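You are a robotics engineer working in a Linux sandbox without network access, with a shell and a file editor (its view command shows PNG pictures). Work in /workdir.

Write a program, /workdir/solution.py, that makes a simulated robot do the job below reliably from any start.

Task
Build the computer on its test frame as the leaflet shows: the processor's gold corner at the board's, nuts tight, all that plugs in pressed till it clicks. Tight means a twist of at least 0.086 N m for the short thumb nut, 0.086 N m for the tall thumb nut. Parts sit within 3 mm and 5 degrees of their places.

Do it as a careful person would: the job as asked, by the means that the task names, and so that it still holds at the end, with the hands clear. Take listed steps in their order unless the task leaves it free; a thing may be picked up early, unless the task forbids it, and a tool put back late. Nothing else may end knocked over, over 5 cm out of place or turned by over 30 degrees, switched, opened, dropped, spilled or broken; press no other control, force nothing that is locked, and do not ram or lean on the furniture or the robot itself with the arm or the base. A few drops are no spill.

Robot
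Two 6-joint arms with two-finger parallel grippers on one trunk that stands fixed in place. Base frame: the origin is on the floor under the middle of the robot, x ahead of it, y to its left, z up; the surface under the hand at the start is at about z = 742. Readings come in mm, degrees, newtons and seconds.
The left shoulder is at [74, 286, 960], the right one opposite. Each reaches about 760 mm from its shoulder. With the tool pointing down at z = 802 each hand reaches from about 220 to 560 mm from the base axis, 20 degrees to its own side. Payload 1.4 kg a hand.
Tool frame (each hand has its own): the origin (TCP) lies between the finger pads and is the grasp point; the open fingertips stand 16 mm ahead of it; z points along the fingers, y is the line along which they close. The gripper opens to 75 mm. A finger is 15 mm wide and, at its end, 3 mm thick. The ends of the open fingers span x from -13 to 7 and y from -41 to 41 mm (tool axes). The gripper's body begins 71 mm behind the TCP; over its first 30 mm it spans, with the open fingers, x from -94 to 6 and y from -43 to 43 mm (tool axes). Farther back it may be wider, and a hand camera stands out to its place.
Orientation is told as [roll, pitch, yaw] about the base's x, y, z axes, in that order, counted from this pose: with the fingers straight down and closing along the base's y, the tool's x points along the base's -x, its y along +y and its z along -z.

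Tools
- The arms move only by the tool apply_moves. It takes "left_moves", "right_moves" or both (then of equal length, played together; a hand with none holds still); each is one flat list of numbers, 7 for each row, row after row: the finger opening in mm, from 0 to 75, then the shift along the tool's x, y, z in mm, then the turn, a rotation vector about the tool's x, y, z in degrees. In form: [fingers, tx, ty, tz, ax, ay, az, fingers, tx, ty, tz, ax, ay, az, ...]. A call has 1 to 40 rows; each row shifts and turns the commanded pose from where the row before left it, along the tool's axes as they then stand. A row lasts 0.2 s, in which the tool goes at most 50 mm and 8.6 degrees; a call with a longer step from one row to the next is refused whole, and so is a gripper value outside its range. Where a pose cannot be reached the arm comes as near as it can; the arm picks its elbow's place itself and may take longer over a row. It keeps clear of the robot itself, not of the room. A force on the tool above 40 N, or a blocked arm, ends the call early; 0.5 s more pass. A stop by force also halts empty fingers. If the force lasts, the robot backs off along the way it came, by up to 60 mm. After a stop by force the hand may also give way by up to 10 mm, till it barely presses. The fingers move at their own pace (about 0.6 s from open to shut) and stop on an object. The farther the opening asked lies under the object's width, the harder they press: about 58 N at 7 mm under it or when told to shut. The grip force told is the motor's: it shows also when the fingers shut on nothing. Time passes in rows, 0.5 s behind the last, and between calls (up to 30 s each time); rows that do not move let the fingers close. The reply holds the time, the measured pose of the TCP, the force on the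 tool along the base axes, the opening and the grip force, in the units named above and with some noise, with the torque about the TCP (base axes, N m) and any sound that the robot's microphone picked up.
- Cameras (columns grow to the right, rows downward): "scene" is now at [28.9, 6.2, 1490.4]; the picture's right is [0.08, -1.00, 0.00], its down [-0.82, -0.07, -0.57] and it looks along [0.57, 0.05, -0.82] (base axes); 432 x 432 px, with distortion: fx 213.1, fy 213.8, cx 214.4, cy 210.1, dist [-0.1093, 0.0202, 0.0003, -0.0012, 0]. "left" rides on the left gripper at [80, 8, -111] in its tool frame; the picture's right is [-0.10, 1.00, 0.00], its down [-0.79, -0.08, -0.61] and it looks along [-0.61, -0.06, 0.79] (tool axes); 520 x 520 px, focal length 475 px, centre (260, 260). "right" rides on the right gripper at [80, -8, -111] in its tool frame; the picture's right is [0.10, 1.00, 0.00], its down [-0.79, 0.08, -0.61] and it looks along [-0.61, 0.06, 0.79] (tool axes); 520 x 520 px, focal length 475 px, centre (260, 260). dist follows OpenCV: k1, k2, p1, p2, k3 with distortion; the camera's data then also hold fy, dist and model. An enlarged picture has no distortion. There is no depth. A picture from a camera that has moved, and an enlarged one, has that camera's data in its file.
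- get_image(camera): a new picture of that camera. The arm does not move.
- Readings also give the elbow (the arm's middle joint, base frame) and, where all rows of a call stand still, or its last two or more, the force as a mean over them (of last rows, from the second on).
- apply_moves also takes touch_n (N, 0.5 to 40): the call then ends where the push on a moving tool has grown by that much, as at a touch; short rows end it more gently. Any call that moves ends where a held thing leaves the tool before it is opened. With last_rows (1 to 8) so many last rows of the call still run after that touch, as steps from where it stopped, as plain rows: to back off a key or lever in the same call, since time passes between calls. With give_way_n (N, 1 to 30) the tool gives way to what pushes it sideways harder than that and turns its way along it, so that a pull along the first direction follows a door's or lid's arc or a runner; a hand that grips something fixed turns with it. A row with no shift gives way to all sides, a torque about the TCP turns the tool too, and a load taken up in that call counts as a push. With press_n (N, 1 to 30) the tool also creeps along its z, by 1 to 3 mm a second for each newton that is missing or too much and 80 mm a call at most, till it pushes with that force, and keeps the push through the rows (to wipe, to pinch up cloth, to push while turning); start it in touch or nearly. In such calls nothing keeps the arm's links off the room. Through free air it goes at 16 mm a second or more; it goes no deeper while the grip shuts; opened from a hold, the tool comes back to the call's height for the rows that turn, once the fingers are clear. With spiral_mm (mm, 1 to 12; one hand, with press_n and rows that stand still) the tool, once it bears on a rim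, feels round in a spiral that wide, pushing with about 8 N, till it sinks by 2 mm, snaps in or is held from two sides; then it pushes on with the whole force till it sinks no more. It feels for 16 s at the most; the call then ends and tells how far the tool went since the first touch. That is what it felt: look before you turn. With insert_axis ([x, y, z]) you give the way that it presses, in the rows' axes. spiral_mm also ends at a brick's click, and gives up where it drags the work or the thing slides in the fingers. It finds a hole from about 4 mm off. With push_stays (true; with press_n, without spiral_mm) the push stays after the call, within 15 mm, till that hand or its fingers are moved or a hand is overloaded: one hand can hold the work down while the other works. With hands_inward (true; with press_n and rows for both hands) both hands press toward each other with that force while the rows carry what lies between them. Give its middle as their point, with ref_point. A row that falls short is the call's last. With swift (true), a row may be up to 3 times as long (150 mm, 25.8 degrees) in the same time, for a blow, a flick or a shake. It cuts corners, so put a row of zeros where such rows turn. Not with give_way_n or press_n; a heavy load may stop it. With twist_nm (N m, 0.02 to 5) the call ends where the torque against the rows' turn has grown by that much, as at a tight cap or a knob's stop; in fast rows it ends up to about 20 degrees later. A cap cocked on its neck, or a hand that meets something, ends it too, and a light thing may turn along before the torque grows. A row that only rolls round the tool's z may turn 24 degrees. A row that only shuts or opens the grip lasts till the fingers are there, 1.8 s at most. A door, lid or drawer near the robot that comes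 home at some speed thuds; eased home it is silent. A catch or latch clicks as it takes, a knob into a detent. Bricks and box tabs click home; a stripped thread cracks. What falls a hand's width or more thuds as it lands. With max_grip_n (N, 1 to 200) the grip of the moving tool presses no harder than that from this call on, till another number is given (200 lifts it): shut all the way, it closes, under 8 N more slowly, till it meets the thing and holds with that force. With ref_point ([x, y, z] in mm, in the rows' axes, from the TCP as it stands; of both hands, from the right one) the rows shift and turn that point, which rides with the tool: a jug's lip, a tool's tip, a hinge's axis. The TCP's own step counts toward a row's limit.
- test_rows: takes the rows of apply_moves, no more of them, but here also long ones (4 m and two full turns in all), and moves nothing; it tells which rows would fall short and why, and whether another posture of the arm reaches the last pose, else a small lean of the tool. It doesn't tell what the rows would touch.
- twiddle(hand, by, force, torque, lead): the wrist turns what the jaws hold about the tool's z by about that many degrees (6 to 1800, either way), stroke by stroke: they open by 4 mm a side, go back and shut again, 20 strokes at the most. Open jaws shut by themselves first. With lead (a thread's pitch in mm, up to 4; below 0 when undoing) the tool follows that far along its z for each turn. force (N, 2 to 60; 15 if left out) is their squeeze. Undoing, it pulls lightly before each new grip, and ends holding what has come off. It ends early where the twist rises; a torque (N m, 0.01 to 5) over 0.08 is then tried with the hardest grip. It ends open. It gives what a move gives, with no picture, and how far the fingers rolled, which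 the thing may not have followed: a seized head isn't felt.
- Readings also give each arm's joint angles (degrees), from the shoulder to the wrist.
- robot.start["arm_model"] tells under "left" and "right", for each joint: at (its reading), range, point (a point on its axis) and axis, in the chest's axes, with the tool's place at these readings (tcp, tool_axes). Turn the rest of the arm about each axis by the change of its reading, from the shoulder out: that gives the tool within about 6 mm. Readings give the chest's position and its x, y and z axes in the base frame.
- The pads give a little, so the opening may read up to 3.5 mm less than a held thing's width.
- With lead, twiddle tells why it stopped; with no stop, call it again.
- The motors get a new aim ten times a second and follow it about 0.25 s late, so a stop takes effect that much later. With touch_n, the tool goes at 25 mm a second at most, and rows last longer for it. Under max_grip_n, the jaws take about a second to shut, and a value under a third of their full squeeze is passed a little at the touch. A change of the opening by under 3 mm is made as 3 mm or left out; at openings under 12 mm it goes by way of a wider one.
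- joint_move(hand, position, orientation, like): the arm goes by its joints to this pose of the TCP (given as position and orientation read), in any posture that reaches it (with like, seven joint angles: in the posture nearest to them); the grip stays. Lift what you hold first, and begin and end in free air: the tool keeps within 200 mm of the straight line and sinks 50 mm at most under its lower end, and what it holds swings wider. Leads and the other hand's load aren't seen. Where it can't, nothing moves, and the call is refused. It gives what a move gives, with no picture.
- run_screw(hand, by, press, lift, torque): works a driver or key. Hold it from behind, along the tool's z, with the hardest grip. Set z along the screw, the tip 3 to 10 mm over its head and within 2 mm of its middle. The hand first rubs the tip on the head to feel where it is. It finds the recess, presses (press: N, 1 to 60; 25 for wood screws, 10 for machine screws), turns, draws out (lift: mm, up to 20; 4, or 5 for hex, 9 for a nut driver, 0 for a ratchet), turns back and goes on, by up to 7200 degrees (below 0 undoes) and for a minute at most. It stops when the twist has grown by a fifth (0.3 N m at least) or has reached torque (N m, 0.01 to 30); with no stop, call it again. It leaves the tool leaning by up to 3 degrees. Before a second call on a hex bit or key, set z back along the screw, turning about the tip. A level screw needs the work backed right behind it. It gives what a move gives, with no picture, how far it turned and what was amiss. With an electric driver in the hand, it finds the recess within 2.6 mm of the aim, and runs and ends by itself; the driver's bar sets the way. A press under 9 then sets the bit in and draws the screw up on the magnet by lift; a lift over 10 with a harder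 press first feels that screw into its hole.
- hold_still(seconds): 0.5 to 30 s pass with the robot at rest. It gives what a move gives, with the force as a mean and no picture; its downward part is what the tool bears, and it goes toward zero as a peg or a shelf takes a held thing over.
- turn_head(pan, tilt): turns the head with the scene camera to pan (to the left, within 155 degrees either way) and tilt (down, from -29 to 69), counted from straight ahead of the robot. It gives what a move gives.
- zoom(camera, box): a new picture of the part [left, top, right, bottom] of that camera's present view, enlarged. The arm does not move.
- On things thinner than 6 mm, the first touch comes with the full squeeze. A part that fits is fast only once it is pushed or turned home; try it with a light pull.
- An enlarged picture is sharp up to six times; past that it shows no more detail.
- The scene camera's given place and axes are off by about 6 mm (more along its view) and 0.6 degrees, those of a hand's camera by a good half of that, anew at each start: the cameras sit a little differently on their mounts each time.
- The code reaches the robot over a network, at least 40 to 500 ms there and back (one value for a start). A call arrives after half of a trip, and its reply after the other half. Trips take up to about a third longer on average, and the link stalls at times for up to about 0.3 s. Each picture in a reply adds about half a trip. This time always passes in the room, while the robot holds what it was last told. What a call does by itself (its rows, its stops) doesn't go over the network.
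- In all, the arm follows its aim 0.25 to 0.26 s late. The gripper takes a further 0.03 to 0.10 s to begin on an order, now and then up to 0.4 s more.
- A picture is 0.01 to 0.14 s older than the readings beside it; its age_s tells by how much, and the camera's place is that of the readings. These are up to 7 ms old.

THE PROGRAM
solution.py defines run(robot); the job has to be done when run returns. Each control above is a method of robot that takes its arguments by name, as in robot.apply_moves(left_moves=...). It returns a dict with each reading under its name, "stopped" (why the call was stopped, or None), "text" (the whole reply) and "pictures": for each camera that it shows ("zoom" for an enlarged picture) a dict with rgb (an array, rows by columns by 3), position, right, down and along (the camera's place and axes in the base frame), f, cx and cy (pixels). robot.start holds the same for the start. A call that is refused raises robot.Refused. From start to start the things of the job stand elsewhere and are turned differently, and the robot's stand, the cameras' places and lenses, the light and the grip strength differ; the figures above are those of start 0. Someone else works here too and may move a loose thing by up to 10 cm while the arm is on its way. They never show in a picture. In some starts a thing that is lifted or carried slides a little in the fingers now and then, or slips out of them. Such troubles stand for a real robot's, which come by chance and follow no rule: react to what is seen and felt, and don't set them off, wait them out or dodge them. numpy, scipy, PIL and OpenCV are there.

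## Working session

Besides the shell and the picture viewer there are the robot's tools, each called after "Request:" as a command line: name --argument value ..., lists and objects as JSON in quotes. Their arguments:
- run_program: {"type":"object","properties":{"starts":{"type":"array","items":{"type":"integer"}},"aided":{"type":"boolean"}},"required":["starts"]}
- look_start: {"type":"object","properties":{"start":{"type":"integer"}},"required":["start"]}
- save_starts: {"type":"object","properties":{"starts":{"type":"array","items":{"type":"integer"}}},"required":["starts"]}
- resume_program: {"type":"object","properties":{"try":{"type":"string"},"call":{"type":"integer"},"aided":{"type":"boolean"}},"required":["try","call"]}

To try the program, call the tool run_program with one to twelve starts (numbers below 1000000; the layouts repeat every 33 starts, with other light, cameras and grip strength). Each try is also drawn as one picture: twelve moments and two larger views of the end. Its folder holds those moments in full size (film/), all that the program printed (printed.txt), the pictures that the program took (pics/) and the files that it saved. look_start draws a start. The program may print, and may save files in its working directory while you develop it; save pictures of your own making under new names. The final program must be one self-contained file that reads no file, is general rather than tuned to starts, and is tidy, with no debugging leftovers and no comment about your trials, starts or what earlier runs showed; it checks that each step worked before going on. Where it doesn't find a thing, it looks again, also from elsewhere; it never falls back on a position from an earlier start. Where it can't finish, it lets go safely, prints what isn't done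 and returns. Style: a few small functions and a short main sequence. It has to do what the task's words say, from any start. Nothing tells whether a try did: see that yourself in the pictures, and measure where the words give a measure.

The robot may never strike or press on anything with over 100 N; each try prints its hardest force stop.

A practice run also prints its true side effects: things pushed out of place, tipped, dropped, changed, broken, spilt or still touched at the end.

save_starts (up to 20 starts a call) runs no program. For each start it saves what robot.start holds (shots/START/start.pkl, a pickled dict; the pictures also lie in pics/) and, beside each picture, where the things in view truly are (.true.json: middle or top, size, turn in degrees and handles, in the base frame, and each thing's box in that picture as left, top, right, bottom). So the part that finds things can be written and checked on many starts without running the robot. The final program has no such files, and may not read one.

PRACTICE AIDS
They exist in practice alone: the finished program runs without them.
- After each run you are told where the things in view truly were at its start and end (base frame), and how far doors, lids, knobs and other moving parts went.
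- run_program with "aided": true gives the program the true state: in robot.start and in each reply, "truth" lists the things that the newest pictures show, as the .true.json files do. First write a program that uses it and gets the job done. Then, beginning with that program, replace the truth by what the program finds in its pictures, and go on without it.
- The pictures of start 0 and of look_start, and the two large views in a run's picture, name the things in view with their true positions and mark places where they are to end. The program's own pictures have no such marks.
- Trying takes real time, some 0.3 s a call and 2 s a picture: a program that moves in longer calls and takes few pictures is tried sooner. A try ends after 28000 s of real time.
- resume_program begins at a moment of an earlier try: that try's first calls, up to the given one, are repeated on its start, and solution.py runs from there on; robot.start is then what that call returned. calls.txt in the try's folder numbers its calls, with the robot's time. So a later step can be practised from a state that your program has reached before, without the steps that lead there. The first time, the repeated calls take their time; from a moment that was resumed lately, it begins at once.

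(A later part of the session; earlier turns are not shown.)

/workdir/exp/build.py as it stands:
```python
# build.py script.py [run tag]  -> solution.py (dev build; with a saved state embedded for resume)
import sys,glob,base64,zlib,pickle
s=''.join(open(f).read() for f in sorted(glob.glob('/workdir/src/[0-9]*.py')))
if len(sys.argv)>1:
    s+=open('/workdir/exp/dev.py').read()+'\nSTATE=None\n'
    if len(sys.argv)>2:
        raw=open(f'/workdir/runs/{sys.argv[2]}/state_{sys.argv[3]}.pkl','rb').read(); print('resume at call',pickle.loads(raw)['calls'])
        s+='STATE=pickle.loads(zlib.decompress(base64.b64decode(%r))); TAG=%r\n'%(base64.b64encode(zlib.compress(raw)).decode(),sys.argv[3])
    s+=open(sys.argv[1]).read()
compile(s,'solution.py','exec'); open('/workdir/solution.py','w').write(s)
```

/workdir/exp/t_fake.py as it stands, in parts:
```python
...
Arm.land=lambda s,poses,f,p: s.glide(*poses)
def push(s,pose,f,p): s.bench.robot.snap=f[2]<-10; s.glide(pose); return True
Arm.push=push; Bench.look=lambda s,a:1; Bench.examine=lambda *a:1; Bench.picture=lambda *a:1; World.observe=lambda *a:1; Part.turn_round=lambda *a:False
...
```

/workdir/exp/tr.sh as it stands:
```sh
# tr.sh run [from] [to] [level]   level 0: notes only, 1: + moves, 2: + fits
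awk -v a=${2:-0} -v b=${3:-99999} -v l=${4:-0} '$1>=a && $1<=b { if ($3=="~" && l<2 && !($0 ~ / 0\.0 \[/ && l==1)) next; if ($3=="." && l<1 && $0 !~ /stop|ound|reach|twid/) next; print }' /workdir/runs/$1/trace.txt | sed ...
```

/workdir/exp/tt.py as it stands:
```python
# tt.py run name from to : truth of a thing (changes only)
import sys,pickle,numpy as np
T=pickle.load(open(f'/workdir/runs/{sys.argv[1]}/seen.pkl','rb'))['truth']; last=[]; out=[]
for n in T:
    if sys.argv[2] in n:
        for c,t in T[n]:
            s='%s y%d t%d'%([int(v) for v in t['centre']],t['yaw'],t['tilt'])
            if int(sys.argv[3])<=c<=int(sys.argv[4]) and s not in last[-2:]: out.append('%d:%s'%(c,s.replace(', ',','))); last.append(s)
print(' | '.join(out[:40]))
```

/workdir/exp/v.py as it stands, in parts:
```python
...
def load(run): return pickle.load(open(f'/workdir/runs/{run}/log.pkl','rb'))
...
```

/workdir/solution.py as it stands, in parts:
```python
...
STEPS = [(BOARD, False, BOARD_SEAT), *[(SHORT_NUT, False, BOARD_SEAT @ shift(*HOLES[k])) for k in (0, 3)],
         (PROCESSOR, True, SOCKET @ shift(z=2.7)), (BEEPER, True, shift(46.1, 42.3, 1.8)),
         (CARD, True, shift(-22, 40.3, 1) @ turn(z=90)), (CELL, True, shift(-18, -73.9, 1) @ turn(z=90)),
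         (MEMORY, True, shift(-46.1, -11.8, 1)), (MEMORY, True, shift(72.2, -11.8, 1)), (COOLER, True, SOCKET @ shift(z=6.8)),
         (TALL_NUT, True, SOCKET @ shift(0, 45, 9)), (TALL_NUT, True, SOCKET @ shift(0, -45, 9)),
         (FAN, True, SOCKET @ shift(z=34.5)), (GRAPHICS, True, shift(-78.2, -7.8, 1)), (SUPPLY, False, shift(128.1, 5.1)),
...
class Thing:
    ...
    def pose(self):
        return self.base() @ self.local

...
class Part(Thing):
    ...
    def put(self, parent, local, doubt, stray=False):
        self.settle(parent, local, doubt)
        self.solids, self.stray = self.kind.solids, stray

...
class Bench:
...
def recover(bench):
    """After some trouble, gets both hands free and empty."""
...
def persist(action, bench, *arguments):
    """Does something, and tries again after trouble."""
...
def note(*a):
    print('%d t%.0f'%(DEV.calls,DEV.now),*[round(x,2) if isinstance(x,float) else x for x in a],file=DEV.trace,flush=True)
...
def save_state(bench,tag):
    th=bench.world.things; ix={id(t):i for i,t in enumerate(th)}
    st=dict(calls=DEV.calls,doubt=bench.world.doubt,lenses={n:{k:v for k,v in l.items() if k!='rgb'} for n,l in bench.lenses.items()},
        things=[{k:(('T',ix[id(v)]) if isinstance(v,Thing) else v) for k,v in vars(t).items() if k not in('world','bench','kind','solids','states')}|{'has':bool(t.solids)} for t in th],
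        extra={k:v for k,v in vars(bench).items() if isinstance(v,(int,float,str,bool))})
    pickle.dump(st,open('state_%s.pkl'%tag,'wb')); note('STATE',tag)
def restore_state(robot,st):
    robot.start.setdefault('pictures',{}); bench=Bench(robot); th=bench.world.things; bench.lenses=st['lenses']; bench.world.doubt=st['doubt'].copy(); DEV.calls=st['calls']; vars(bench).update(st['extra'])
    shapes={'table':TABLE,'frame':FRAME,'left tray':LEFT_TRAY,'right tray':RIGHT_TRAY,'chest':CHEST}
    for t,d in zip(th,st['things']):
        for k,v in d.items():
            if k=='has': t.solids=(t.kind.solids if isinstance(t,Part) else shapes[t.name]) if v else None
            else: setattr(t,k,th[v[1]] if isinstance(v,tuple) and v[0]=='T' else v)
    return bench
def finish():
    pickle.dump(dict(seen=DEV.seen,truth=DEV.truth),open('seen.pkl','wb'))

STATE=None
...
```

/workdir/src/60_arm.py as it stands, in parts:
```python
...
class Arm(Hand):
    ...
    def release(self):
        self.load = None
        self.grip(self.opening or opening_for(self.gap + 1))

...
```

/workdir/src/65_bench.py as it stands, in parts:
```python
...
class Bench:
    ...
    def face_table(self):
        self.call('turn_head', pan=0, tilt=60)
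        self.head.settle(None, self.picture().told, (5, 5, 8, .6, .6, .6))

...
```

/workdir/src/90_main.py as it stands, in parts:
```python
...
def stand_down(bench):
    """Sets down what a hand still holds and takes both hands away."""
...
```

```bash
cd /workdir; sed -i 's/s.bench.robot.snap=f\[2\]<-10/s.bench.robot.snap=bool(f[2]<-10)/' exp/t_fake.py; cat > exp/fk.sh <<'EOF'
# fk.sh starts... : dry runs on two cores
export OMP_NUM_THREADS=1 OPENBLAS_NUM_THREADS=1; cd /workdir
printf '%s\n' "$@" | xargs -P2 -I{} sh -c 'timeout 1500 python exp/t_fake.py {} > /tmp/fk{}.txt 2>&1'
for s in "$@"; do tail -n 4 /tmp/fk$s.txt | cut -c1-${W:-1100} | grep .; done
EOF
bash exp/fk.sh 0 4
```

```text
0 H[-20.  18.]|0 l10=1.9 w3|1 l8r140=7.5 w3 Tl30/29/14=2.6|2 l31=4.4 w3 Tl30/29/14=2.5|3 l0=2.9 w4|4 l33=13.9 r0l105=7.7 w4|5 l5=1.1 w3|6 l0=1.1 w3|7 r25=1.9 w3|8 r10=1.0 w3|9 l0=0.9 w3|10 l35=4.6 w3 Tl30/29/14=2.7|11 l2r101=5.0 w3 Tl30/29/14=2.5|12 r20=1.9 w4|13 r40=3.0 w3|14 r5=0.6 w3|15 r25=1.4 w3|16 r20=1.3 w3|17 l5=1.5 w3|18 r60=10.1 r6l105=4.9 w3|19 r25=1.7 w3 sim 1585 cpu 47
4 H[-152.   12.]|0 l25=6.1 w3|1 l41=4.1 w3 Tl30/29/14=2.7|2 l24r98=7.1 w3 Tl30/29/14=2.5|3 l0=2.8 w4|4 l15r128=9.5 w4|5 l10=1.2 w2|6 l0=1.0 w3|7 r25=1.9 w3|8 r15=1.2 w3|9 r15=1.1 w3|10 l0=1.2 w3 Tl30/27/14=3.0|11 l30=3.1 w5 Tl30/29/14=2.5|12 r20=1.6 w4|13 r40=2.8 w3|14 r15=1.0 w3|15 r40=6.6 w3|16 r40=6.9 w3|17 l5=2.4 w3|18 r60=10.2 r1l108=4.8 w3|19 r45=3.9 w3 sim 1586 cpu 41
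```

```bash
cd /workdir; bash exp/fk.sh 1 2 3 5 6 7 8 9 10 11 | sed 's/ w[0-4]//g; s/ Tl30.2[579].14=[23]\../ T/g'
```

```text
1 H[-80.  30.]|0 l10=1.8|1 l4=7.9 l40=4.5 Tl30/31/0=2.8|2 l8r93=6.7 Tr30/29/14=2.5|3 l0=3.1|4 l7=11.8 l5r85=8.0 w5|5 l0=1.0|6 l5=1.2|7 r5=0.8|8 r10=1.2|9 r0=0.8|10 l10r109=6.0 T|11 l21=2.9 Tr30/29/14=2.5|12 r5=1.1|13 r5=0.9|14 r40=2.6|15 r35=2.1|16 r25=1.6|17 r50=6.7|18 r25=1.9|19 r50=7.7 sim 1533 cpu 38
2 H[-56.  24.]|0 l10=1.7|1 l0=9.7 l5r90=6.1 Tr30/31/14=2.6|2 l3r149=6.4 T|3 l15=16.3 l0=4.7|4 l37=14.9 l5r90=7.8|5 l0=1.3|6 l10=2.5|7 r0=0.8|8 r15=1.4|9 r25=5.4 r0=1.0|10 l30=3.6 T|11 l0=1.0 w5 T|12 TROUBLE no way is free to take the cooler fan to its seat|13 r0l90=16.5 l20r90=7.4|14 r45=6.8|15 r20=1.5 w5|16 r40=4.1 w6|17 l0=1.2 w5|18 r5=0.9|19 r25=1.8 sim 1686 cpu 51
3 H[-170.   36.]|0 l10=4.3|1 l14r113=6.8 T|2 r46=5.8 Tr30/29/14=2.5|3 l0=3.0 w5|4 l32=8.3|5 l10=1.2|6 l0=1.1|7 r10=1.0|8 r5=0.9|9 r5=0.7|10 l6r87=5.3 Tr30/29/14=2.6|11 l7r84=4.8 Tr30/29/14=2.5|12 r0=1.0|13 r15=1.3|14 r10=0.8|15 r30=1.8|16 r30=1.9|17 l0=5.2 w5|18 r35=2.6|19 r35=2.3 sim 1558 cpu 28
5 H[-176.   12.]|0 l10=2.7|1 l16r104=7.6 T|2 l4r92=6.5 Tr30/31/0=2.5|3 l0=3.3|4 r5l110=8.0|5 l10=1.2|6 l0=1.0|7 r5=1.0|8 r5=0.9|9 r0=0.7|10 l5r89=4.9 w5 Tr30/29/14=2.6|11 l5r110=6.3 Tr30/29/14=2.5|12 r5=1.0|13 r15=1.3|14 r10=0.8|15 r30=1.8|16 r30=2.0|17 l10=4.8|18 r35=2.5|19 r35=2.4 sim 1593 cpu 30
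6 H[-62.  42.]|0 l10=2.4|1 TROUBLE no way is free to take the short thumb nut to its seat|2 l9r91=6.0 Tr30/29/14=2.5|3 r10=10.8|4 l42=9.9 r25=2.2 w5|5 l5=1.1|6 l30=3.2|7 r0=0.8|8 r5=0.9|9 r5=0.9|10 l35=3.9 Tr30/29/14=2.5|11 l6r113=5.9 Tr30/29/14=2.5|12 r0=0.9|13 r0=0.9|14 r25=1.8|15 r25=1.5|16 r20=1.3|17 r35=2.4|18 r20=1.6|19 r35=2.8 sim 1347 cpu 41
7 H[-182.   12.]|0 l25=4.8|1 l3=7.3 l35=4.1 T|2 l2=7.3 l35=4.1 T|3 l0=2.8|4 l2r88=7.6|5 l0=1.0|6 l0=1.0|7 r20=1.5|8 r5=1.0|9 r10=0.9|10 l0r105=5.6 T|11 l31=3.4 T|12 r10=1.3|13 r35=2.6|14 r5=0.7|15 r30=2.0|16 r30=1.8|17 l0=1.2|18 r50=6.8|19 r30=2.1 sim 1546 cpu 31
8 H[-26. -54.]|0 l10=3.0|1 l36=4.1 Tr30/29/14=2.5|2 l2r92=6.4 Tr30/29/14=2.5|3 l0=8.0 r0=5.2|4 TROUBLE no way is free to take the beeper to its seat|5 l5=1.1|6 l20=2.3|7 r5=0.9|8 r5=1.0|9 r0=0.7|10 l15r95=5.1 Tr30/29/14=2.5|11 l5r85=5.0 Tr30/29/14=2.5|12 r0=0.9|13 r5=1.0|14 r30=1.9|15 r35=2.0|16 r30=1.9|17 l0r105=12.2 l10r95=5.4|18 r35=2.3|19 r40=3.9 sim 1590 cpu 44
9 H[-92.  30.]|0 l25=4.8|1 l13r108=7.7 T|2 l39=4.3 w5 T|3 l0=2.8|4 l14=11.5 l5=11.2 TROUBLE the beeper does not come to hand l10r155=8.0 (29s)|5 l5=1.1|6 l0=1.0|7 r30=1.9|8 r10=1.1|9 r15=1.1|10 l15r105=5.8 T|11 l9r124=5.4 T|12 r15=1.5|13 r40=3.2|14 r10=0.9|15 r35=2.8|16 r35=4.9|17 l0=1.3|18 r60=10.2 r1l108=4.7|19 r40=2.6 sim 1743 cpu 56
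10 H[-134.   12.]|0 l25=5.2|1 l27=3.1 T|2 l41=4.1 w5 T|3 l0=2.7|4 l49=8.3 l20=1.9|5 l0=1.0|6 l0=1.1|7 l30=2.6|8 r30=2.3|9 l10=1.0|10 l37=3.8 T|11 l3r126=5.5 T|12 l35=3.8|13 r20l90=16.9 r20l90=7.2|14 r20=1.2|15 r50=6.2|16 r45=3.5|17 l0=1.0|18 r50=9.7 r6l106=4.7|19 r40=3.2 sim 1736 cpu 40
11 H[-134.   48.]|0 l25=5.0|1 l40=4.3 T|2 l14r126=7.3 Tr30/29/14=2.5|3 l0=2.9|4 l5r85=8.0|5 l10=1.2|6 l0=1.0|7 r25=1.7|8 r10=1.1|9 r10=1.0|10 l8r107=5.3 T|11 l14r96=5.1 T|12 r15=1.5|13 r40=2.7|14 r20=1.1|15 r35=3.0|16 r35=3.8|17 l5=1.9|18 r50=9.9 r1l110=4.8|19 r40=3.0 sim 1610 cpu 31
```

```bash
cd /workdir; cat > exp/r3.py <<'EOF'
TRIES=5
def run(robot):
    try:
        if STATE: bench=restore_state(robot,STATE); first=int(TAG)
        else:
            bench=Bench(robot); bench.face_table(); persist(survey,bench); save_state(bench,'s'); first=0
            persist(bring_frame_near,bench)
        for i,(kind,on_board,seat) in list(enumerate(STEPS))[first:globals().get('LAST',99)]:
            note('STEP',i,kind.name); save_state(bench,str(i))
            part=next(p for p in bench.parts if p.kind is kind and not p.fitted)
            try: persist(mount,bench,part,bench.board if on_board else bench.frame,seat)
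            except Exception as e:
                note('FAILED',i,e); print(i,str(e)[:70])
                if i==0: break
                with contextlib.suppress(Exception): recover(bench); stand_down(bench)
                for arm in bench.arms:
                    if arm.load: arm.load.put(None,arm.load.pose(),(1,)*6); arm.load.solids=None; arm.release()
                part.fitted=True
            finish()
        persist(stand_down,bench); note('STEP',20,'end')
    except Exception:
        print(traceback.format_exc()[-400:])
    finish()
EOF
python exp/build.py exp/r3.py; python -m pyflakes solution.py 2>/dev/null | head
```

```text
(no output)
```

Request:
run_program --starts '[1,3,5,11]' --aided true

```text
start 1: the program ran to its end; ended at 3064 s after 1523 calls; force stops 0; side effects: none; picture: runs/022_start1/film.png
truly, at the start (base frame, mm): test frame middle [458.0, -1.0, 758.0], turned 3.0 degrees; main board middle [510.0, 252.0, 779.0], turned -90.0 degrees; processor middle [280.0, 197.0, 758.0], turned 0.0 degrees; finned cooler middle [271.0, -232.0, 765.0], turned -63.0 degrees; power supply middle [468.0, -351.0, 788.0], turned -82.0 degrees; tall thumb nut middle [391.0, 364.0, 752.0], turned 154.0 degrees; memory module middle [432.0, -193.0, 766.0], turned -82.0 degrees; solid state drive middle [576.0, -174.0, 798.0], turned -82.0 degrees; aerial middle [604.0, -276.0, 802.0], turned -82.0 degrees; tall thumb nut middle [360.0, 242.0, 754.0], turned -149.0 degrees; memory module middle [437.0, -235.0, 766.0], turned -82.0 degrees; solid state drive middle [582.0, -219.0, 798.0], turned -82.0 degrees; aerial middle [612.0, -331.0, 802.0], turned -82.0 degrees; graphics card middle [444.0, -282.0, 782.0],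 turned -82.0 degrees; cooler fan middle [284.0, -365.0, 755.0], turned -108.0 degrees; boot stick middle [388.0, 197.0, 773.0], turned -90.0 degrees
truly, at the end (base frame, mm): test frame middle [381.0, 31.0, 758.0], turned 0.0 degrees; main board middle [341.0, 35.0, 779.0], turned 0.0 degrees; finned cooler middle [353.0, 23.0, 789.0], turned 0.0 degrees; power supply middle [381.0, -133.0, 782.0], turned -90.0 degrees; tall thumb nut middle [353.0, -22.0, 795.0], turned -172.0 degrees; memory module middle [295.0, 24.0, 783.0], turned 0.0 degrees; solid state drive middle [458.0, 78.0, 800.0], turned 0.0 degrees; aerial middle [237.0, 131.0, 816.0], turned 58.0 degrees; short thumb nut middle [386.0, -41.0, 774.0], turned -35.0 degrees; tall thumb nut middle [353.0, 68.0, 795.0], turned -18.0 degrees; memory module middle [413.0, 23.0, 783.0], turned 0.0 degrees; solid state drive middle [457.0, -6.0, 800.0], turned -1.0 degrees; aerial middle [524.0, 131.0, 816.0], turned -90.0 degrees; graphics card middle [257.0, 28.0, 799.0], turned 0.0 degrees; cooler fan middle [353.0, 23.0, 807.0], turned 0.0 degrees; wireless card middle [319.0, 75.0, 779.0], turned 0.0 degrees
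14 the power supply did not go into its seat

start 3: the program ran to its end; ended at 485 s after 283 calls; force stops 0; side effects: none; picture: runs/022_start3/film.png
truly, at the start (base frame, mm): test frame middle [549.0, -93.0, 758.0], turned -86.0 degrees; main board middle [569.0, 205.0, 779.0], turned -95.0 degrees; processor middle [335.0, 171.0, 758.0], turned -5.0 degrees; finned cooler middle [305.0, -438.0, 765.0], turned 37.0 degrees; power supply middle [490.0, -454.0, 788.0], turned -90.0 degrees; short thumb nut middle [267.0, 270.0, 750.0], turned 123.0 degrees; tall thumb nut middle [362.0, 288.0, 755.0], turned -106.0 degrees; memory module middle [475.0, -292.0, 766.0], turned -90.0 degrees; solid state drive middle [620.0, -293.0, 798.0], turned -90.0 degrees; aerial middle [635.0, -398.0, 802.0], turned -90.0 degrees; short thumb nut middle [273.0, 151.0, 750.0], turned -135.0 degrees; tall thumb nut middle [401.0, 194.0, 755.0], turned 92.0 degrees; memory module middle [475.0, -334.0, 766.0], turned -90.0 degrees; solid state drive middle [620.0, -338.0, 798.0], turned -90.0 degrees; graphics card middle [475.0, -381.0, 782.0], turned -90.0 degrees; cooler fan middle [340.0, -113.0, 749.0], turned -163.0 degrees
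truly, at the end (base frame, mm): test frame middle [549.0, -93.0, 758.0], turned -86.0 degrees; main board middle [299.0, 22.0, 759.0], turned 91.0 degrees; processor middle [335.0, 171.0, 758.0], turned -5.0 degrees; finned cooler middle [305.0, -438.0, 765.0], turned 37.0 degrees; power supply middle [490.0, -454.0, 788.0], turned -90.0 degrees; short thumb nut middle [267.0, 270.0, 750.0], turned 123.0 degrees; tall thumb nut middle [365.0, 288.0, 754.0], turned -30.0 degrees; memory module middle [475.0, -292.0, 766.0], turned -90.0 degrees; solid state drive middle [620.0, -293.0, 798.0], turned -90.0 degrees; aerial middle [635.0, -398.0, 802.0], turned -90.0 degrees; short thumb nut middle [273.0, 151.0, 750.0], turned -135.0 degrees; tall thumb nut middle [404.0, 195.0, 754.0], turned 16.0 degrees; memory module middle [475.0, -334.0, 766.0], turned -90.0 degrees; solid state drive middle [620.0, -338.0, 798.0], turned -90.0 degrees; aerial middle [635.0, -453.0, 802.0], turned -90.0 degrees; graphics card middle [475.0, -381.0, 782.0], turned -90.0 degrees
0 the main board is not as it was

start 5: the program ran to its end; ended at 3894 s after 1777 calls; force stops 1, the hardest at 53 N; side effects: none; picture: runs/022_start5/film.png
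truly, at the start (base frame, mm): test frame middle [549.0, -79.0, 758.0], turned -91.0 degrees; main board middle [572.0, 195.0, 779.0], turned -91.0 degrees; processor middle [341.0, 144.0, 758.0], turned -1.0 degrees; finned cooler middle [332.0, -324.0, 765.0], turned -52.0 degrees; power supply middle [509.0, -436.0, 788.0], turned -89.0 degrees; short thumb nut middle [276.0, 286.0, 750.0], turned -103.0 degrees; tall thumb nut middle [377.0, 324.0, 748.0], turned -144.0 degrees; memory module middle [492.0, -275.0, 766.0], turned -89.0 degrees; solid state drive middle [637.0, -274.0, 798.0], turned -89.0 degrees; aerial middle [654.0, -378.0, 802.0], turned -89.0 degrees; short thumb nut middle [338.0, 207.0, 756.0], turned -150.0 degrees; tall thumb nut middle [456.0, 247.0, 754.0], turned 126.0 degrees; memory module middle [493.0, -317.0, 766.0], turned -89.0 degrees; solid state drive middle [638.0, -319.0, 798.0], turned -89.0 degrees; aerial middle [654.0, -433.0, 802.0], turned -89.0 degrees; graphics card middle [493.0, -365.0, 782.0], turned -89.0 degrees
truly, at the end (base frame, mm): test frame middle [380.0, -65.0, 758.0], turned -90.0 degrees; main board middle [385.0, -24.0, 779.0], turned -90.0 degrees; finned cooler middle [373.0, -37.0, 789.0], turned -90.0 degrees; power supply middle [424.0, -434.0, 788.0], turned -90.0 degrees; tall thumb nut middle [328.0, -36.0, 795.0], turned 75.0 degrees; memory module middle [373.0, 22.0, 783.0], turned -90.0 degrees; solid state drive middle [427.0, -141.0, 800.0], turned -90.0 degrees; aerial middle [480.0, 80.0, 816.0], turned -1.0 degrees; tall thumb nut middle [418.0, -37.0, 795.0], turned -12.0 degrees; memory module middle [372.0, -96.0, 783.0], turned -90.0 degrees; solid state drive middle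 [343.0, -141.0, 800.0], turned -90.0 degrees; aerial middle [480.0, -207.0, 816.0], turned 2.0 degrees; graphics card middle [377.0, 60.0, 799.0], turned -90.0 degrees; cooler fan middle [373.0, -37.0, 807.0], turned -90.0 degrees; beeper middle [427.0, -71.0, 774.0], turned -48.0 degrees; boot stick middle [283.0, -165.0, 775.0], turned -90.0 degrees
14 the power supply did not go into its seat

start 11: the program ran to its end; ended at 595 s after 328 calls; force stops 0; side effects: none; picture: runs/022_start11/film.png
truly, at the start (base frame, mm): test frame middle [558.0, -45.0, 758.0], turned -91.0 degrees; main board middle [617.0, 275.0, 779.0], turned -88.0 degrees; processor middle [390.0, 211.0, 758.0], turned 2.0 degrees; finned cooler middle [359.0, -239.0, 765.0], turned -130.0 degrees; power supply middle [570.0, -404.0, 788.0], turned 91.0 degrees; short thumb nut middle [316.0, 323.0, 750.0], turned 164.0 degrees; tall thumb nut middle [475.0, 364.0, 755.0], turned -160.0 degrees; memory module middle [525.0, -242.0, 766.0], turned -90.0 degrees; solid state drive middle [670.0, -243.0, 798.0], turned -90.0 degrees; aerial middle [685.0, -348.0, 802.0], turned -90.0 degrees; short thumb nut middle [318.0, 235.0, 750.0], turned 53.0 degrees; tall thumb nut middle [444.0, 228.0, 755.0], turned -170.0 degrees; memory module middle [525.0, -284.0, 766.0], turned -90.0 degrees; solid state drive middle [670.0, -288.0, 798.0], turned -90.0 degrees; aerial middle [685.0, -403.0, 802.0], turned -90.0 degrees; graphics card middle [525.0, -331.0, 782.0], turned -90.0 degrees
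truly, at the end (base frame, mm): test frame middle [558.0, -45.0, 758.0], turned -91.0 degrees; main board middle [617.0, 275.0, 779.0], turned -88.0 degrees; processor middle [390.0, 211.0, 758.0], turned 2.0 degrees; finned cooler middle [359.0, -239.0, 765.0], turned -130.0 degrees; power supply middle [570.0, -404.0, 788.0], turned 91.0 degrees; tall thumb nut middle [468.0, 378.0, 751.0], turned 128.0 degrees; memory module middle [525.0, -242.0, 766.0], turned -90.0 degrees; solid state drive middle [670.0, -243.0, 798.0], turned -90.0 degrees; aerial middle [685.0, -348.0, 802.0], turned -90.0 degrees; tall thumb nut middle [444.0, 226.0, 754.0], turned -94.0 degrees; memory module middle [525.0, -284.0, 766.0], turned -90.0 degrees; solid state drive middle [670.0, -288.0, 798.0], turned -90.0 degrees; aerial middle [685.0, -403.0, 802.0], turned -90.0 degrees; graphics card middle [525.0, -331.0, 782.0], turned -90.0 degrees; cooler fan middle [407.0, -384.0, 755.0], turned -179.0 degrees; boot stick middle [497.0, 216.0, 773.0], turned -88.0 degrees
0 the main board is not as it was
```

```bash
cd /workdir; python exp/sum.py 022_start1 022_start3 022_start5 022_start11; W=170 bash exp/tr.sh 022_start11 0 75 2 | grep -v "~ .* \(left\|right\) " | head -50
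```

```text
022_start1 start | 0:main@41 l. | 1:sn@74 llr. | 2:sn@199 lr... | 3:proc@310 l. | 4:beep@340 lr...<snap> | 5:wire@399 l.<snap> | 6:coin@427 l.<snap> | 7:memo@456 r.<snap> | 8:memo@488 r.<snap> | 9:finn@517 r. | 10:tn@550 lr... | 11:tn@660 l. | 12:cool@747 r.<snap> | 13:grap@783 r..<snap> | 14:powe@824 r...... NOGO@912 r...... NOGO@988 rl...... NOGO@1106 l...... NOGO@1197 ll...... NOGO@1308 | 15:soli@1320 r..<snap> | 16:soli@1351 r.<snap> | 17:boot@1378 llr.<snap> | 18:aeri@1450 r.<snap> | 19:aeri@1480 r...<snap> | 20:end@1523 

022_start3 start the cooler fan is not as it wa@27 the cooler fan is not as it wa@54 the cooler fan is not as it wa@92 the cooler fan is not as it wa@123 | 0:main@139 lr the main board is not as it wa@168 r the main board is not as it wa@193 r the main board is not as it wa@231 r the main board is not as it wa@257 r the main board is not as it wa@282 | 20:end@283 

022_start5 start | 0:main@71 l.. | 1:sn@107 lr... | 2:sn@217 lr MISS@233 ll. | 3:proc@367 l...... NOGO@409 l...... NOGO@444 ll... | 4:beep@507 rl the beeper is the wrong way ro@546 lr the beeper is the wrong way ro@580 rl..<snap> | 5:wire@643 l.<snap> | 6:coin@671 l.<snap> | 7:memo@699 r.<snap> | 8:memo@731 r.<snap> | 9:finn@762 r. | 10:tn@795 lr SLIP@833 lr.. | 11:tn@932 lr. | 12:cool@1040 r.<snap> | 13:grap@1074 r.<snap> | 14:powe@1105 r...... NOGO@1199 r...... NOGO@1284 rr...... NOGO@1401 r...... NOGO@1494 rr...... NOGO@1606 | 15:soli@1618 r.<snapstopssofar:1,thehardestat53N> | 16:soli@1645 r.<snapstopssofar:1,thehardestat53N> | 17:boot@1675 r.<snapstopssofar:1,thehardestat53N> | 18:aeri@1708 r..<snapstopssofar:1,thehardestat53N> | 19:aeri@1741 r.<snapstopssofar:1,thehardestat53N> | 20:end@1777 

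022_start11 start MISS@54 MISS@88 MISS@120 MISS@152 | 0:main@170 l the main board is not as it wa@173 NW@220 l the main board is not as it wa@266 NW@284 l the main board is not as it wa@327 | 20:end@328 

1 t1  turn_
3 t5  l n14 p[148.8 520.5 1000.7] F[1.9 0.4 -0.8] g75.0
4 t8  r n11 p[151.2 -518.8 1000.2] F[0.5 -0.4 -0.5] g75.0
16 t8 ~ 0 frame 0.5 [0.4 0.1 -0.7 0 0 -0.1] 0.5s
16 t8 STATE s
17 t43  l n24 p[323 30.3 809.4] F[-1.4 0.7 0.4] g75.0
20 t50  l n28 p[337.8 61.6 806.8] F[-0.3 0.3 -0.8] g75.0
22 t50 twin 215 -0.67
22 t50 ~ 22 beeper 0.58 [0.2 0.7 0.5 0.8 0.5 0.2] 0.1s
23 t59  l n12 p[333.8 12.8 805.9] F[-2.3 2.9 0.8] g22.7
25 t59 ~ 25 beeper 0.43 [-5.6 -2.3 -1.7 -1 -1.5 0] 0.1s
25 t59 twin 161 -0.76
26 t61  l n2 p[332.4 14.1 781.8] F[-3.2 3.4 2] g22.7
27 t61 ~ 27 beeper 0.4 [-1.2 0.9 -0.2 -0.8 -1 -0.1] 0.1s
28 t62  l n1 p[330.3 12.7 780.7] F[2.3 -3.3 -0.4] g22.7
29 t63  l n1 p[332.5 13.9 768.8] F[-1.3 -0.2 1.1] g22.7
30 t63 ~ 30 beeper 0.42 [-0.2 0.8 0.1 -0.2 -0.3 -0] 0.1s
30 t63 grasp off [1.3 0.2 0 0.4 0.1 0.1]
31 t65  l n1 p[332.5 13.3 768.5] F[-0.9 0.5 1.3] g10.9
32 t66  l n4 p[332.2 14.1 813] F[4.4 -4.1 -3.6] g10.9
33 t73  l n31 p[368.6 348.8 793.1] F[-0.2 -0.5 0] g10.9
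35 t73 ~ 35 beeper 0.53 [0.7 0.1 0.1 0.1 -0.4 -0] 0.1s
36 t75  l n2 p[366.8 347.8 770.9] F[-2.4 -0.3 0.6] g10.9
37 t77  l n4 p[367.9 348.2 764.7] F[1.6 0.3 2.3] g10.9
38 t78  l n4 p[367.9 348.6 765] F[2.6 0.6 0.9] g10.9
39 t80  l n1 p[367.1 348.5 764.5] F[0.7 0 0.8] g22.7
40 t81  l n4 p[367.8 349 814.5] F[0.2 -1.3 -2.2] g22.7
40 t81 handles [-134 48 0] [((8.5), array([-108.6, -72.3, 20.8]), 25), ((14.1), array([78.1, -52.1, 28.1]), 10)]
41 t90  l n25 p[486.4 64.3 815.1] F[-3.1 1.7 -0.1] g22.7
42 t90 ~ 42 frame 0.0 [0 0 0 0 0 0] 0.3s
43 t92  l n2 p[488.2 66.1 790.5] F[1.8 -1.5 1.2] g22.7
44 t92 ~ 44 frame 0.0 [0 0 0 0 0 0] 0.3s
45 t94  l n2 p[488.8 64.4 774.7] F[2.3 -1 5.4] g22.6
46 t95  l n1 p[488.4 64.1 774.5] F[-0.6 0.6 5.4] g22.6
47 t96  l n1 p[489.1 65.5 774.6] F[2.8 -0.5 4.4] g22.6
48 t102  r n29 p[504.1 -124.2 822.4] F[-3.4 -1 0.2] g27.5
49 t102 ~ 49 frame 0.5 [12.9 6.8 15.4 0.3 -4.3 -2.4] 0.2s
50 t104  r n2 p[501.2 -123.6 795.6] F[7 2.7 0] g27.5
51 t104 ~ 51 frame 0.46 [0.1 1.1 0.8 0 -0.1 -0.1] 0.1s
52 t106  r n2 p[501.4 -121.9 778.3] F[-2.6 -1.8 2.3] g27.5
53 t107  l n1 p[494.4 64.4 774.2] F[0.4 -0.2 3.5] g0.0
54 t108  r n1 p[501.9 -122.5 776.8] F[-3.5 -1.5 1.9] g13.9
54 t108 TROUBLE the fingers missed the frame
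55 t109  l n1 p[488.8 64.8 774.3] F[0 0.5 4.6] g14.9
56 t110  r n1 p[501.9 -122.4 777.1] F[-0.6 0.5 0.3] g25.9
57 t112  l n3 p[491.5 66.3 808.6] F[2.5 -1.2 -2.9] g15.0
58 t113  r n3 p[502 -121.7 815.2] F[1.4 0 -1.4] g25.9
59 t121  l n36 p[151.3 520.6 999.1] F[1.2 1.7 2.1] g15.0
60 t128  r n31 p[148.2 -515.6 998.4] F[0.2 -1.9 1.3] g25.9
72 t128 ~ 0 frame 0.47 [0.2 0 -0.3 0 0 0] 0.1s
```

```bash
cd /workdir; W=150 bash exp/tr.sh 022_start1 824 912 1 | cut -d' ' -f1,3- | head -70; python exp/tt.py 022_start1 "power supply" 824 912 | head -20; cat exp/show.py | head -30
```

```text
824  r n4 p[264 30.4 886.2] F[5.4 9.7 0.6] g26.1
824 STEP 14 power supply
824 STATE 14
825  l n26 p[150.1 517.9 995.3] F[0 -0.9 -1.1] g75.0
826  r n27 p[350.4 -281.5 954] F[1.6 0.2 0.6] g74.9
829  r n27 p[341.6 -486.4 894.1] F[-1 1.3 -1.5] g74.9
831 way [('right', (40), array([0 , -7.9, 75.4]), 40)] 2.76 [511.7 37.4 749.2]
832  r n19 p[463.5 -352.6 875] F[1.6 -0.8 -0.2] g50.9
835  r n2 p[465.3 -349.7 848.9] F[0.5 -0.1 2.9] g50.9
837  r n2 p[464.7 -350.6 822.8] F[-0.4 -0.8 2.2] g50.9
838 grasp off [-0.1 0.9 -1.2 0 0 -0.1]
839  r n1 p[464.6 -350.8 822.1] F[-1.8 0 0.1] g40.3
840  r n4 p[441.6 -348.1 843.5] F[-0.3 -0.3 -7.4] g40.3
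841  r n3 p[460.6 -350.1 863] F[4.2 -1.2 -7.7] g40.3
842  r n22 p[519 28.3 852.4] F[-0.1 1.1 -4.7] g40.3
843 watcher 2.58 [-207.8 206.4 242.2]
844  l n19 p[389.3 165.4 950.2] F[-1.8 1.7 1] g75.0
847 off [6.4 -0.9 25.8 -0.7 -0.8 0.1]
848  r n1 p[510.5 25.3 837.5] F[8.7 4 -6.3] g40.3
850 off [-0.4 -3.4 13.1 -0.7 0 -0.3]
851  r n1 p[512 28.8 843.8] F[-3.9 -1.6 -5.6] g40.3
852  r n1 p[511.6 27.6 840.6] F[-9.7 -4.7 -6.2] g40.3
853  r n6 p[510 27.9 828.3] F[4.5 2 -3.7] g40.3
853 pecked [-0.9 -0.8 5 -0.2 0.1 0.2] [0 0]
855 off [-0.8 0.3 4.6 -0.1 0.2 0.2]
856  r n4 p[510.2 27.5 822.1] F[1.1 0 1.4] g40.3
856 pressed 6 [0.1 -1.4 -5.9] [1.1 0 1.4]
857  r n4 p[510.1 26.3 821.3] F[6 2 6] g40.3
857 pressed 11 [0.1 -2.8 -6.7] [6 2 6]
858  r n4 p[508.9 26.7 819.7] F[-9.3 -5.5 8.6] g40.3
858 pressed 16 [-1.4 -2.8 -8.3] [-9.3 -5.5 8.6]
859  r n4 p[508 26.3 818.8] F[-6.8 -5.4 13.9] g40.3
859 pressed 21 [-2.3 -3.5 -9.2] [-6.8 -5.4 13.9]
860  r n4 p[507.6 24.4 817.6] F[-5.8 -2.1 19.4] g40.3
860 pressed 26 [-3.1 -5.6 -10.5] [-5.8 -2.1 19.4]
861  r n4 p[510.4 28.1 823.4] F[11.9 6.8 -3.2] g40.3
863 off [-0.4 0.2 -0.4 0.2 0.2 -0]
864  r n7 p[510.5 27.9 828.6] F[4.1 2.5 -3.8] g40.3
864 pecked [-0.7 -1 5.3 -0.2 0.2 0.2] [0.8 -0.2]
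866 off [-0.7 0 4.9 -0.2 0.2 0.2]
867  r n4 p[511.1 27.2 822.8] F[9.5 5.7 -1.9] g40.3
867 pressed 6 [0.7 -1.4 -5.5] [9.5 5.7 -1.9]
868  r n4 p[510.6 26 821.3] F[-3.3 0 4.5] g40.3
868 pressed 11 [0.3 -2.8 -7] [-3.3 0 4.5]
869  r n4 p[509.4 26.4 819.9] F[-5.3 -4 8.4] g40.3
869 pressed 16 [-1.3 -3 -8.5] [-5.3 -4 8.4]
870  r n4 p[509.4 25.7 819.4] F[7.9 3.7 14.7] g40.3
870 pressed 21 [-1.3 -3.9 -9] [7.9 3.7 14.7]
871  r n4 p[508.4 24.3 818] F[2.4 1.4 19.9] g40.3
871 pressed 26 [-2.4 -5.4 -10.4] [2.4 1.4 19.9]
872  r n4 p[511 27.9 822.5] F[-4.5 -2.5 -4.2] g40.3
874 off [-0.1 0.1 -0.2 0 0.2 -0.2]
875  r n7 p[509.5 29.6 826.5] F[8.5 2.9 -4.6] g40.3
875 pecked [-1.5 0.3 3.5 -0.6 0.2 0.3] [0.9 0.1]
877 off [-0.7 -0.6 3.1 -0.3 0.2 0.2]
878  r n4 p[510.9 26.7 822.2] F[-5.7 -4.1 1.4] g40.3
878 pressed 6 [0.2 -1.9 -4.2] [-5.7 -4.1 1.4]
879  r n4 p[510.5 25.5 821.2] F[-10.2 -4.8 4.9] g40.3
879 pressed 11 [-0.3 -3.3 -5.2] [-10.2 -4.8 4.9]
880  r n4 p[508.7 26.9 819.9] F[-9.4 -5.8 8.7] g40.3
880 pressed 16 [-2.2 -2.4 -6.6] [-9.4 -5.8 8.7]
881  r n4 p[509.4 24.3 819.4] F[-4.1 -0.8 13.7] g40.3
881 pressed 21 [-1.4 -5 -7] [-4.1 -0.8 13.7]
882  r n4 p[511.5 26.8 823.2] F[-14.1 -4.7 -5.4] g40.3
884 off [-0.7 0.3 -0.5 0 0 0.1]
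885  r n2 p[511.4 28.2 837.6] F[1.6 0.5 -9.4] g40.3
887 off [0.2 -0.8 15.4 0 0.1 -0.1]
888  r n6 p[511.9 26.9 830.4] F[-10.2 -3.8 -4.8] g40.3
888 pecked [0.4 -2.6 7.2 -0.5 0.4 -0] [1.3 -0.1]
890 off [-0.3 -0.8 6.6 -0.5 0.4 -0.2]
824:[468,-351,788] y-82 t0 | 839:[468,-351,789] y-82 t0 | 840:[441,-348,808] y-83 t6 | 841:[462,-350,828] y-82 t1 | 842:[513,35,817] y0 t1 | 848:[507,32,804] y-1 t1 | 851:[510,35,812] y-1 t1 | 852:[509,35,809] y-1 t1 | 853:[507,36,796] y0 t0 | 856:[507,36,791] y0 t0 | 864:[506,36,796] y0 t1 | 867:[507,36,791] y0 t1 | 869:[507,36,791] y0 t0 | 875:[506,36,794] y0 t1 | 878:[506,36,791] y0 t1 | 879:[507,35,791] y0 t1 | 880:[507,35,791] y0 t0 | 885:[507,36,805] y0 t0 | 886:[507,36,806] y0 t0 | 888:[507,36,799] y0 t1 | 889:[507,36,798] y0 t1 | 890:[507,36,797] y0 t1 | 891:[507,36,791] y0 t0 | 892:[507,35,791] y0 t0 | 894:[507,35,790] y0 t0 | 899:[507,36,795] y0 t1 | 902:[507,36,792] y0 t1 | 903:[507,36,791] y0 t0 | 910:[509,35,804] y0 t1
# show.py run cols size call[n] ...   (n = no marks)
exec(open('/workdir/exp/v.py').read())
run,cols,size=sys.argv[1],int(sys.argv[2]),int(sys.argv[3])
if os.path.exists('/tmp/m.png'): os.remove('/tmp/m.png')
def one(c):
    r=run
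    if ':' in c: r,c=c.split(':')
    return shot(r,int(c.rstrip('n')),size=size,marks=not c.endswith('n'))
sheet([one(c) for c in sys.argv[4:]],cols)
```

```bash
cd /workdir; wc -l src/*.py
```

```text
   123 src/10_geom.py
    67 src/20_models.py
    83 src/25_parts.py
   203 src/30_vision.py
    56 src/40_kin.py
   191 src/50_world.py
   178 src/55_search.py
    67 src/57_room.py
   139 src/60_arm.py
   164 src/65_bench.py
    78 src/70_find.py
   241 src/75_plan.py
   267 src/80_skills.py
   140 src/85_fit.py
    67 src/90_main.py
  2064 total
```

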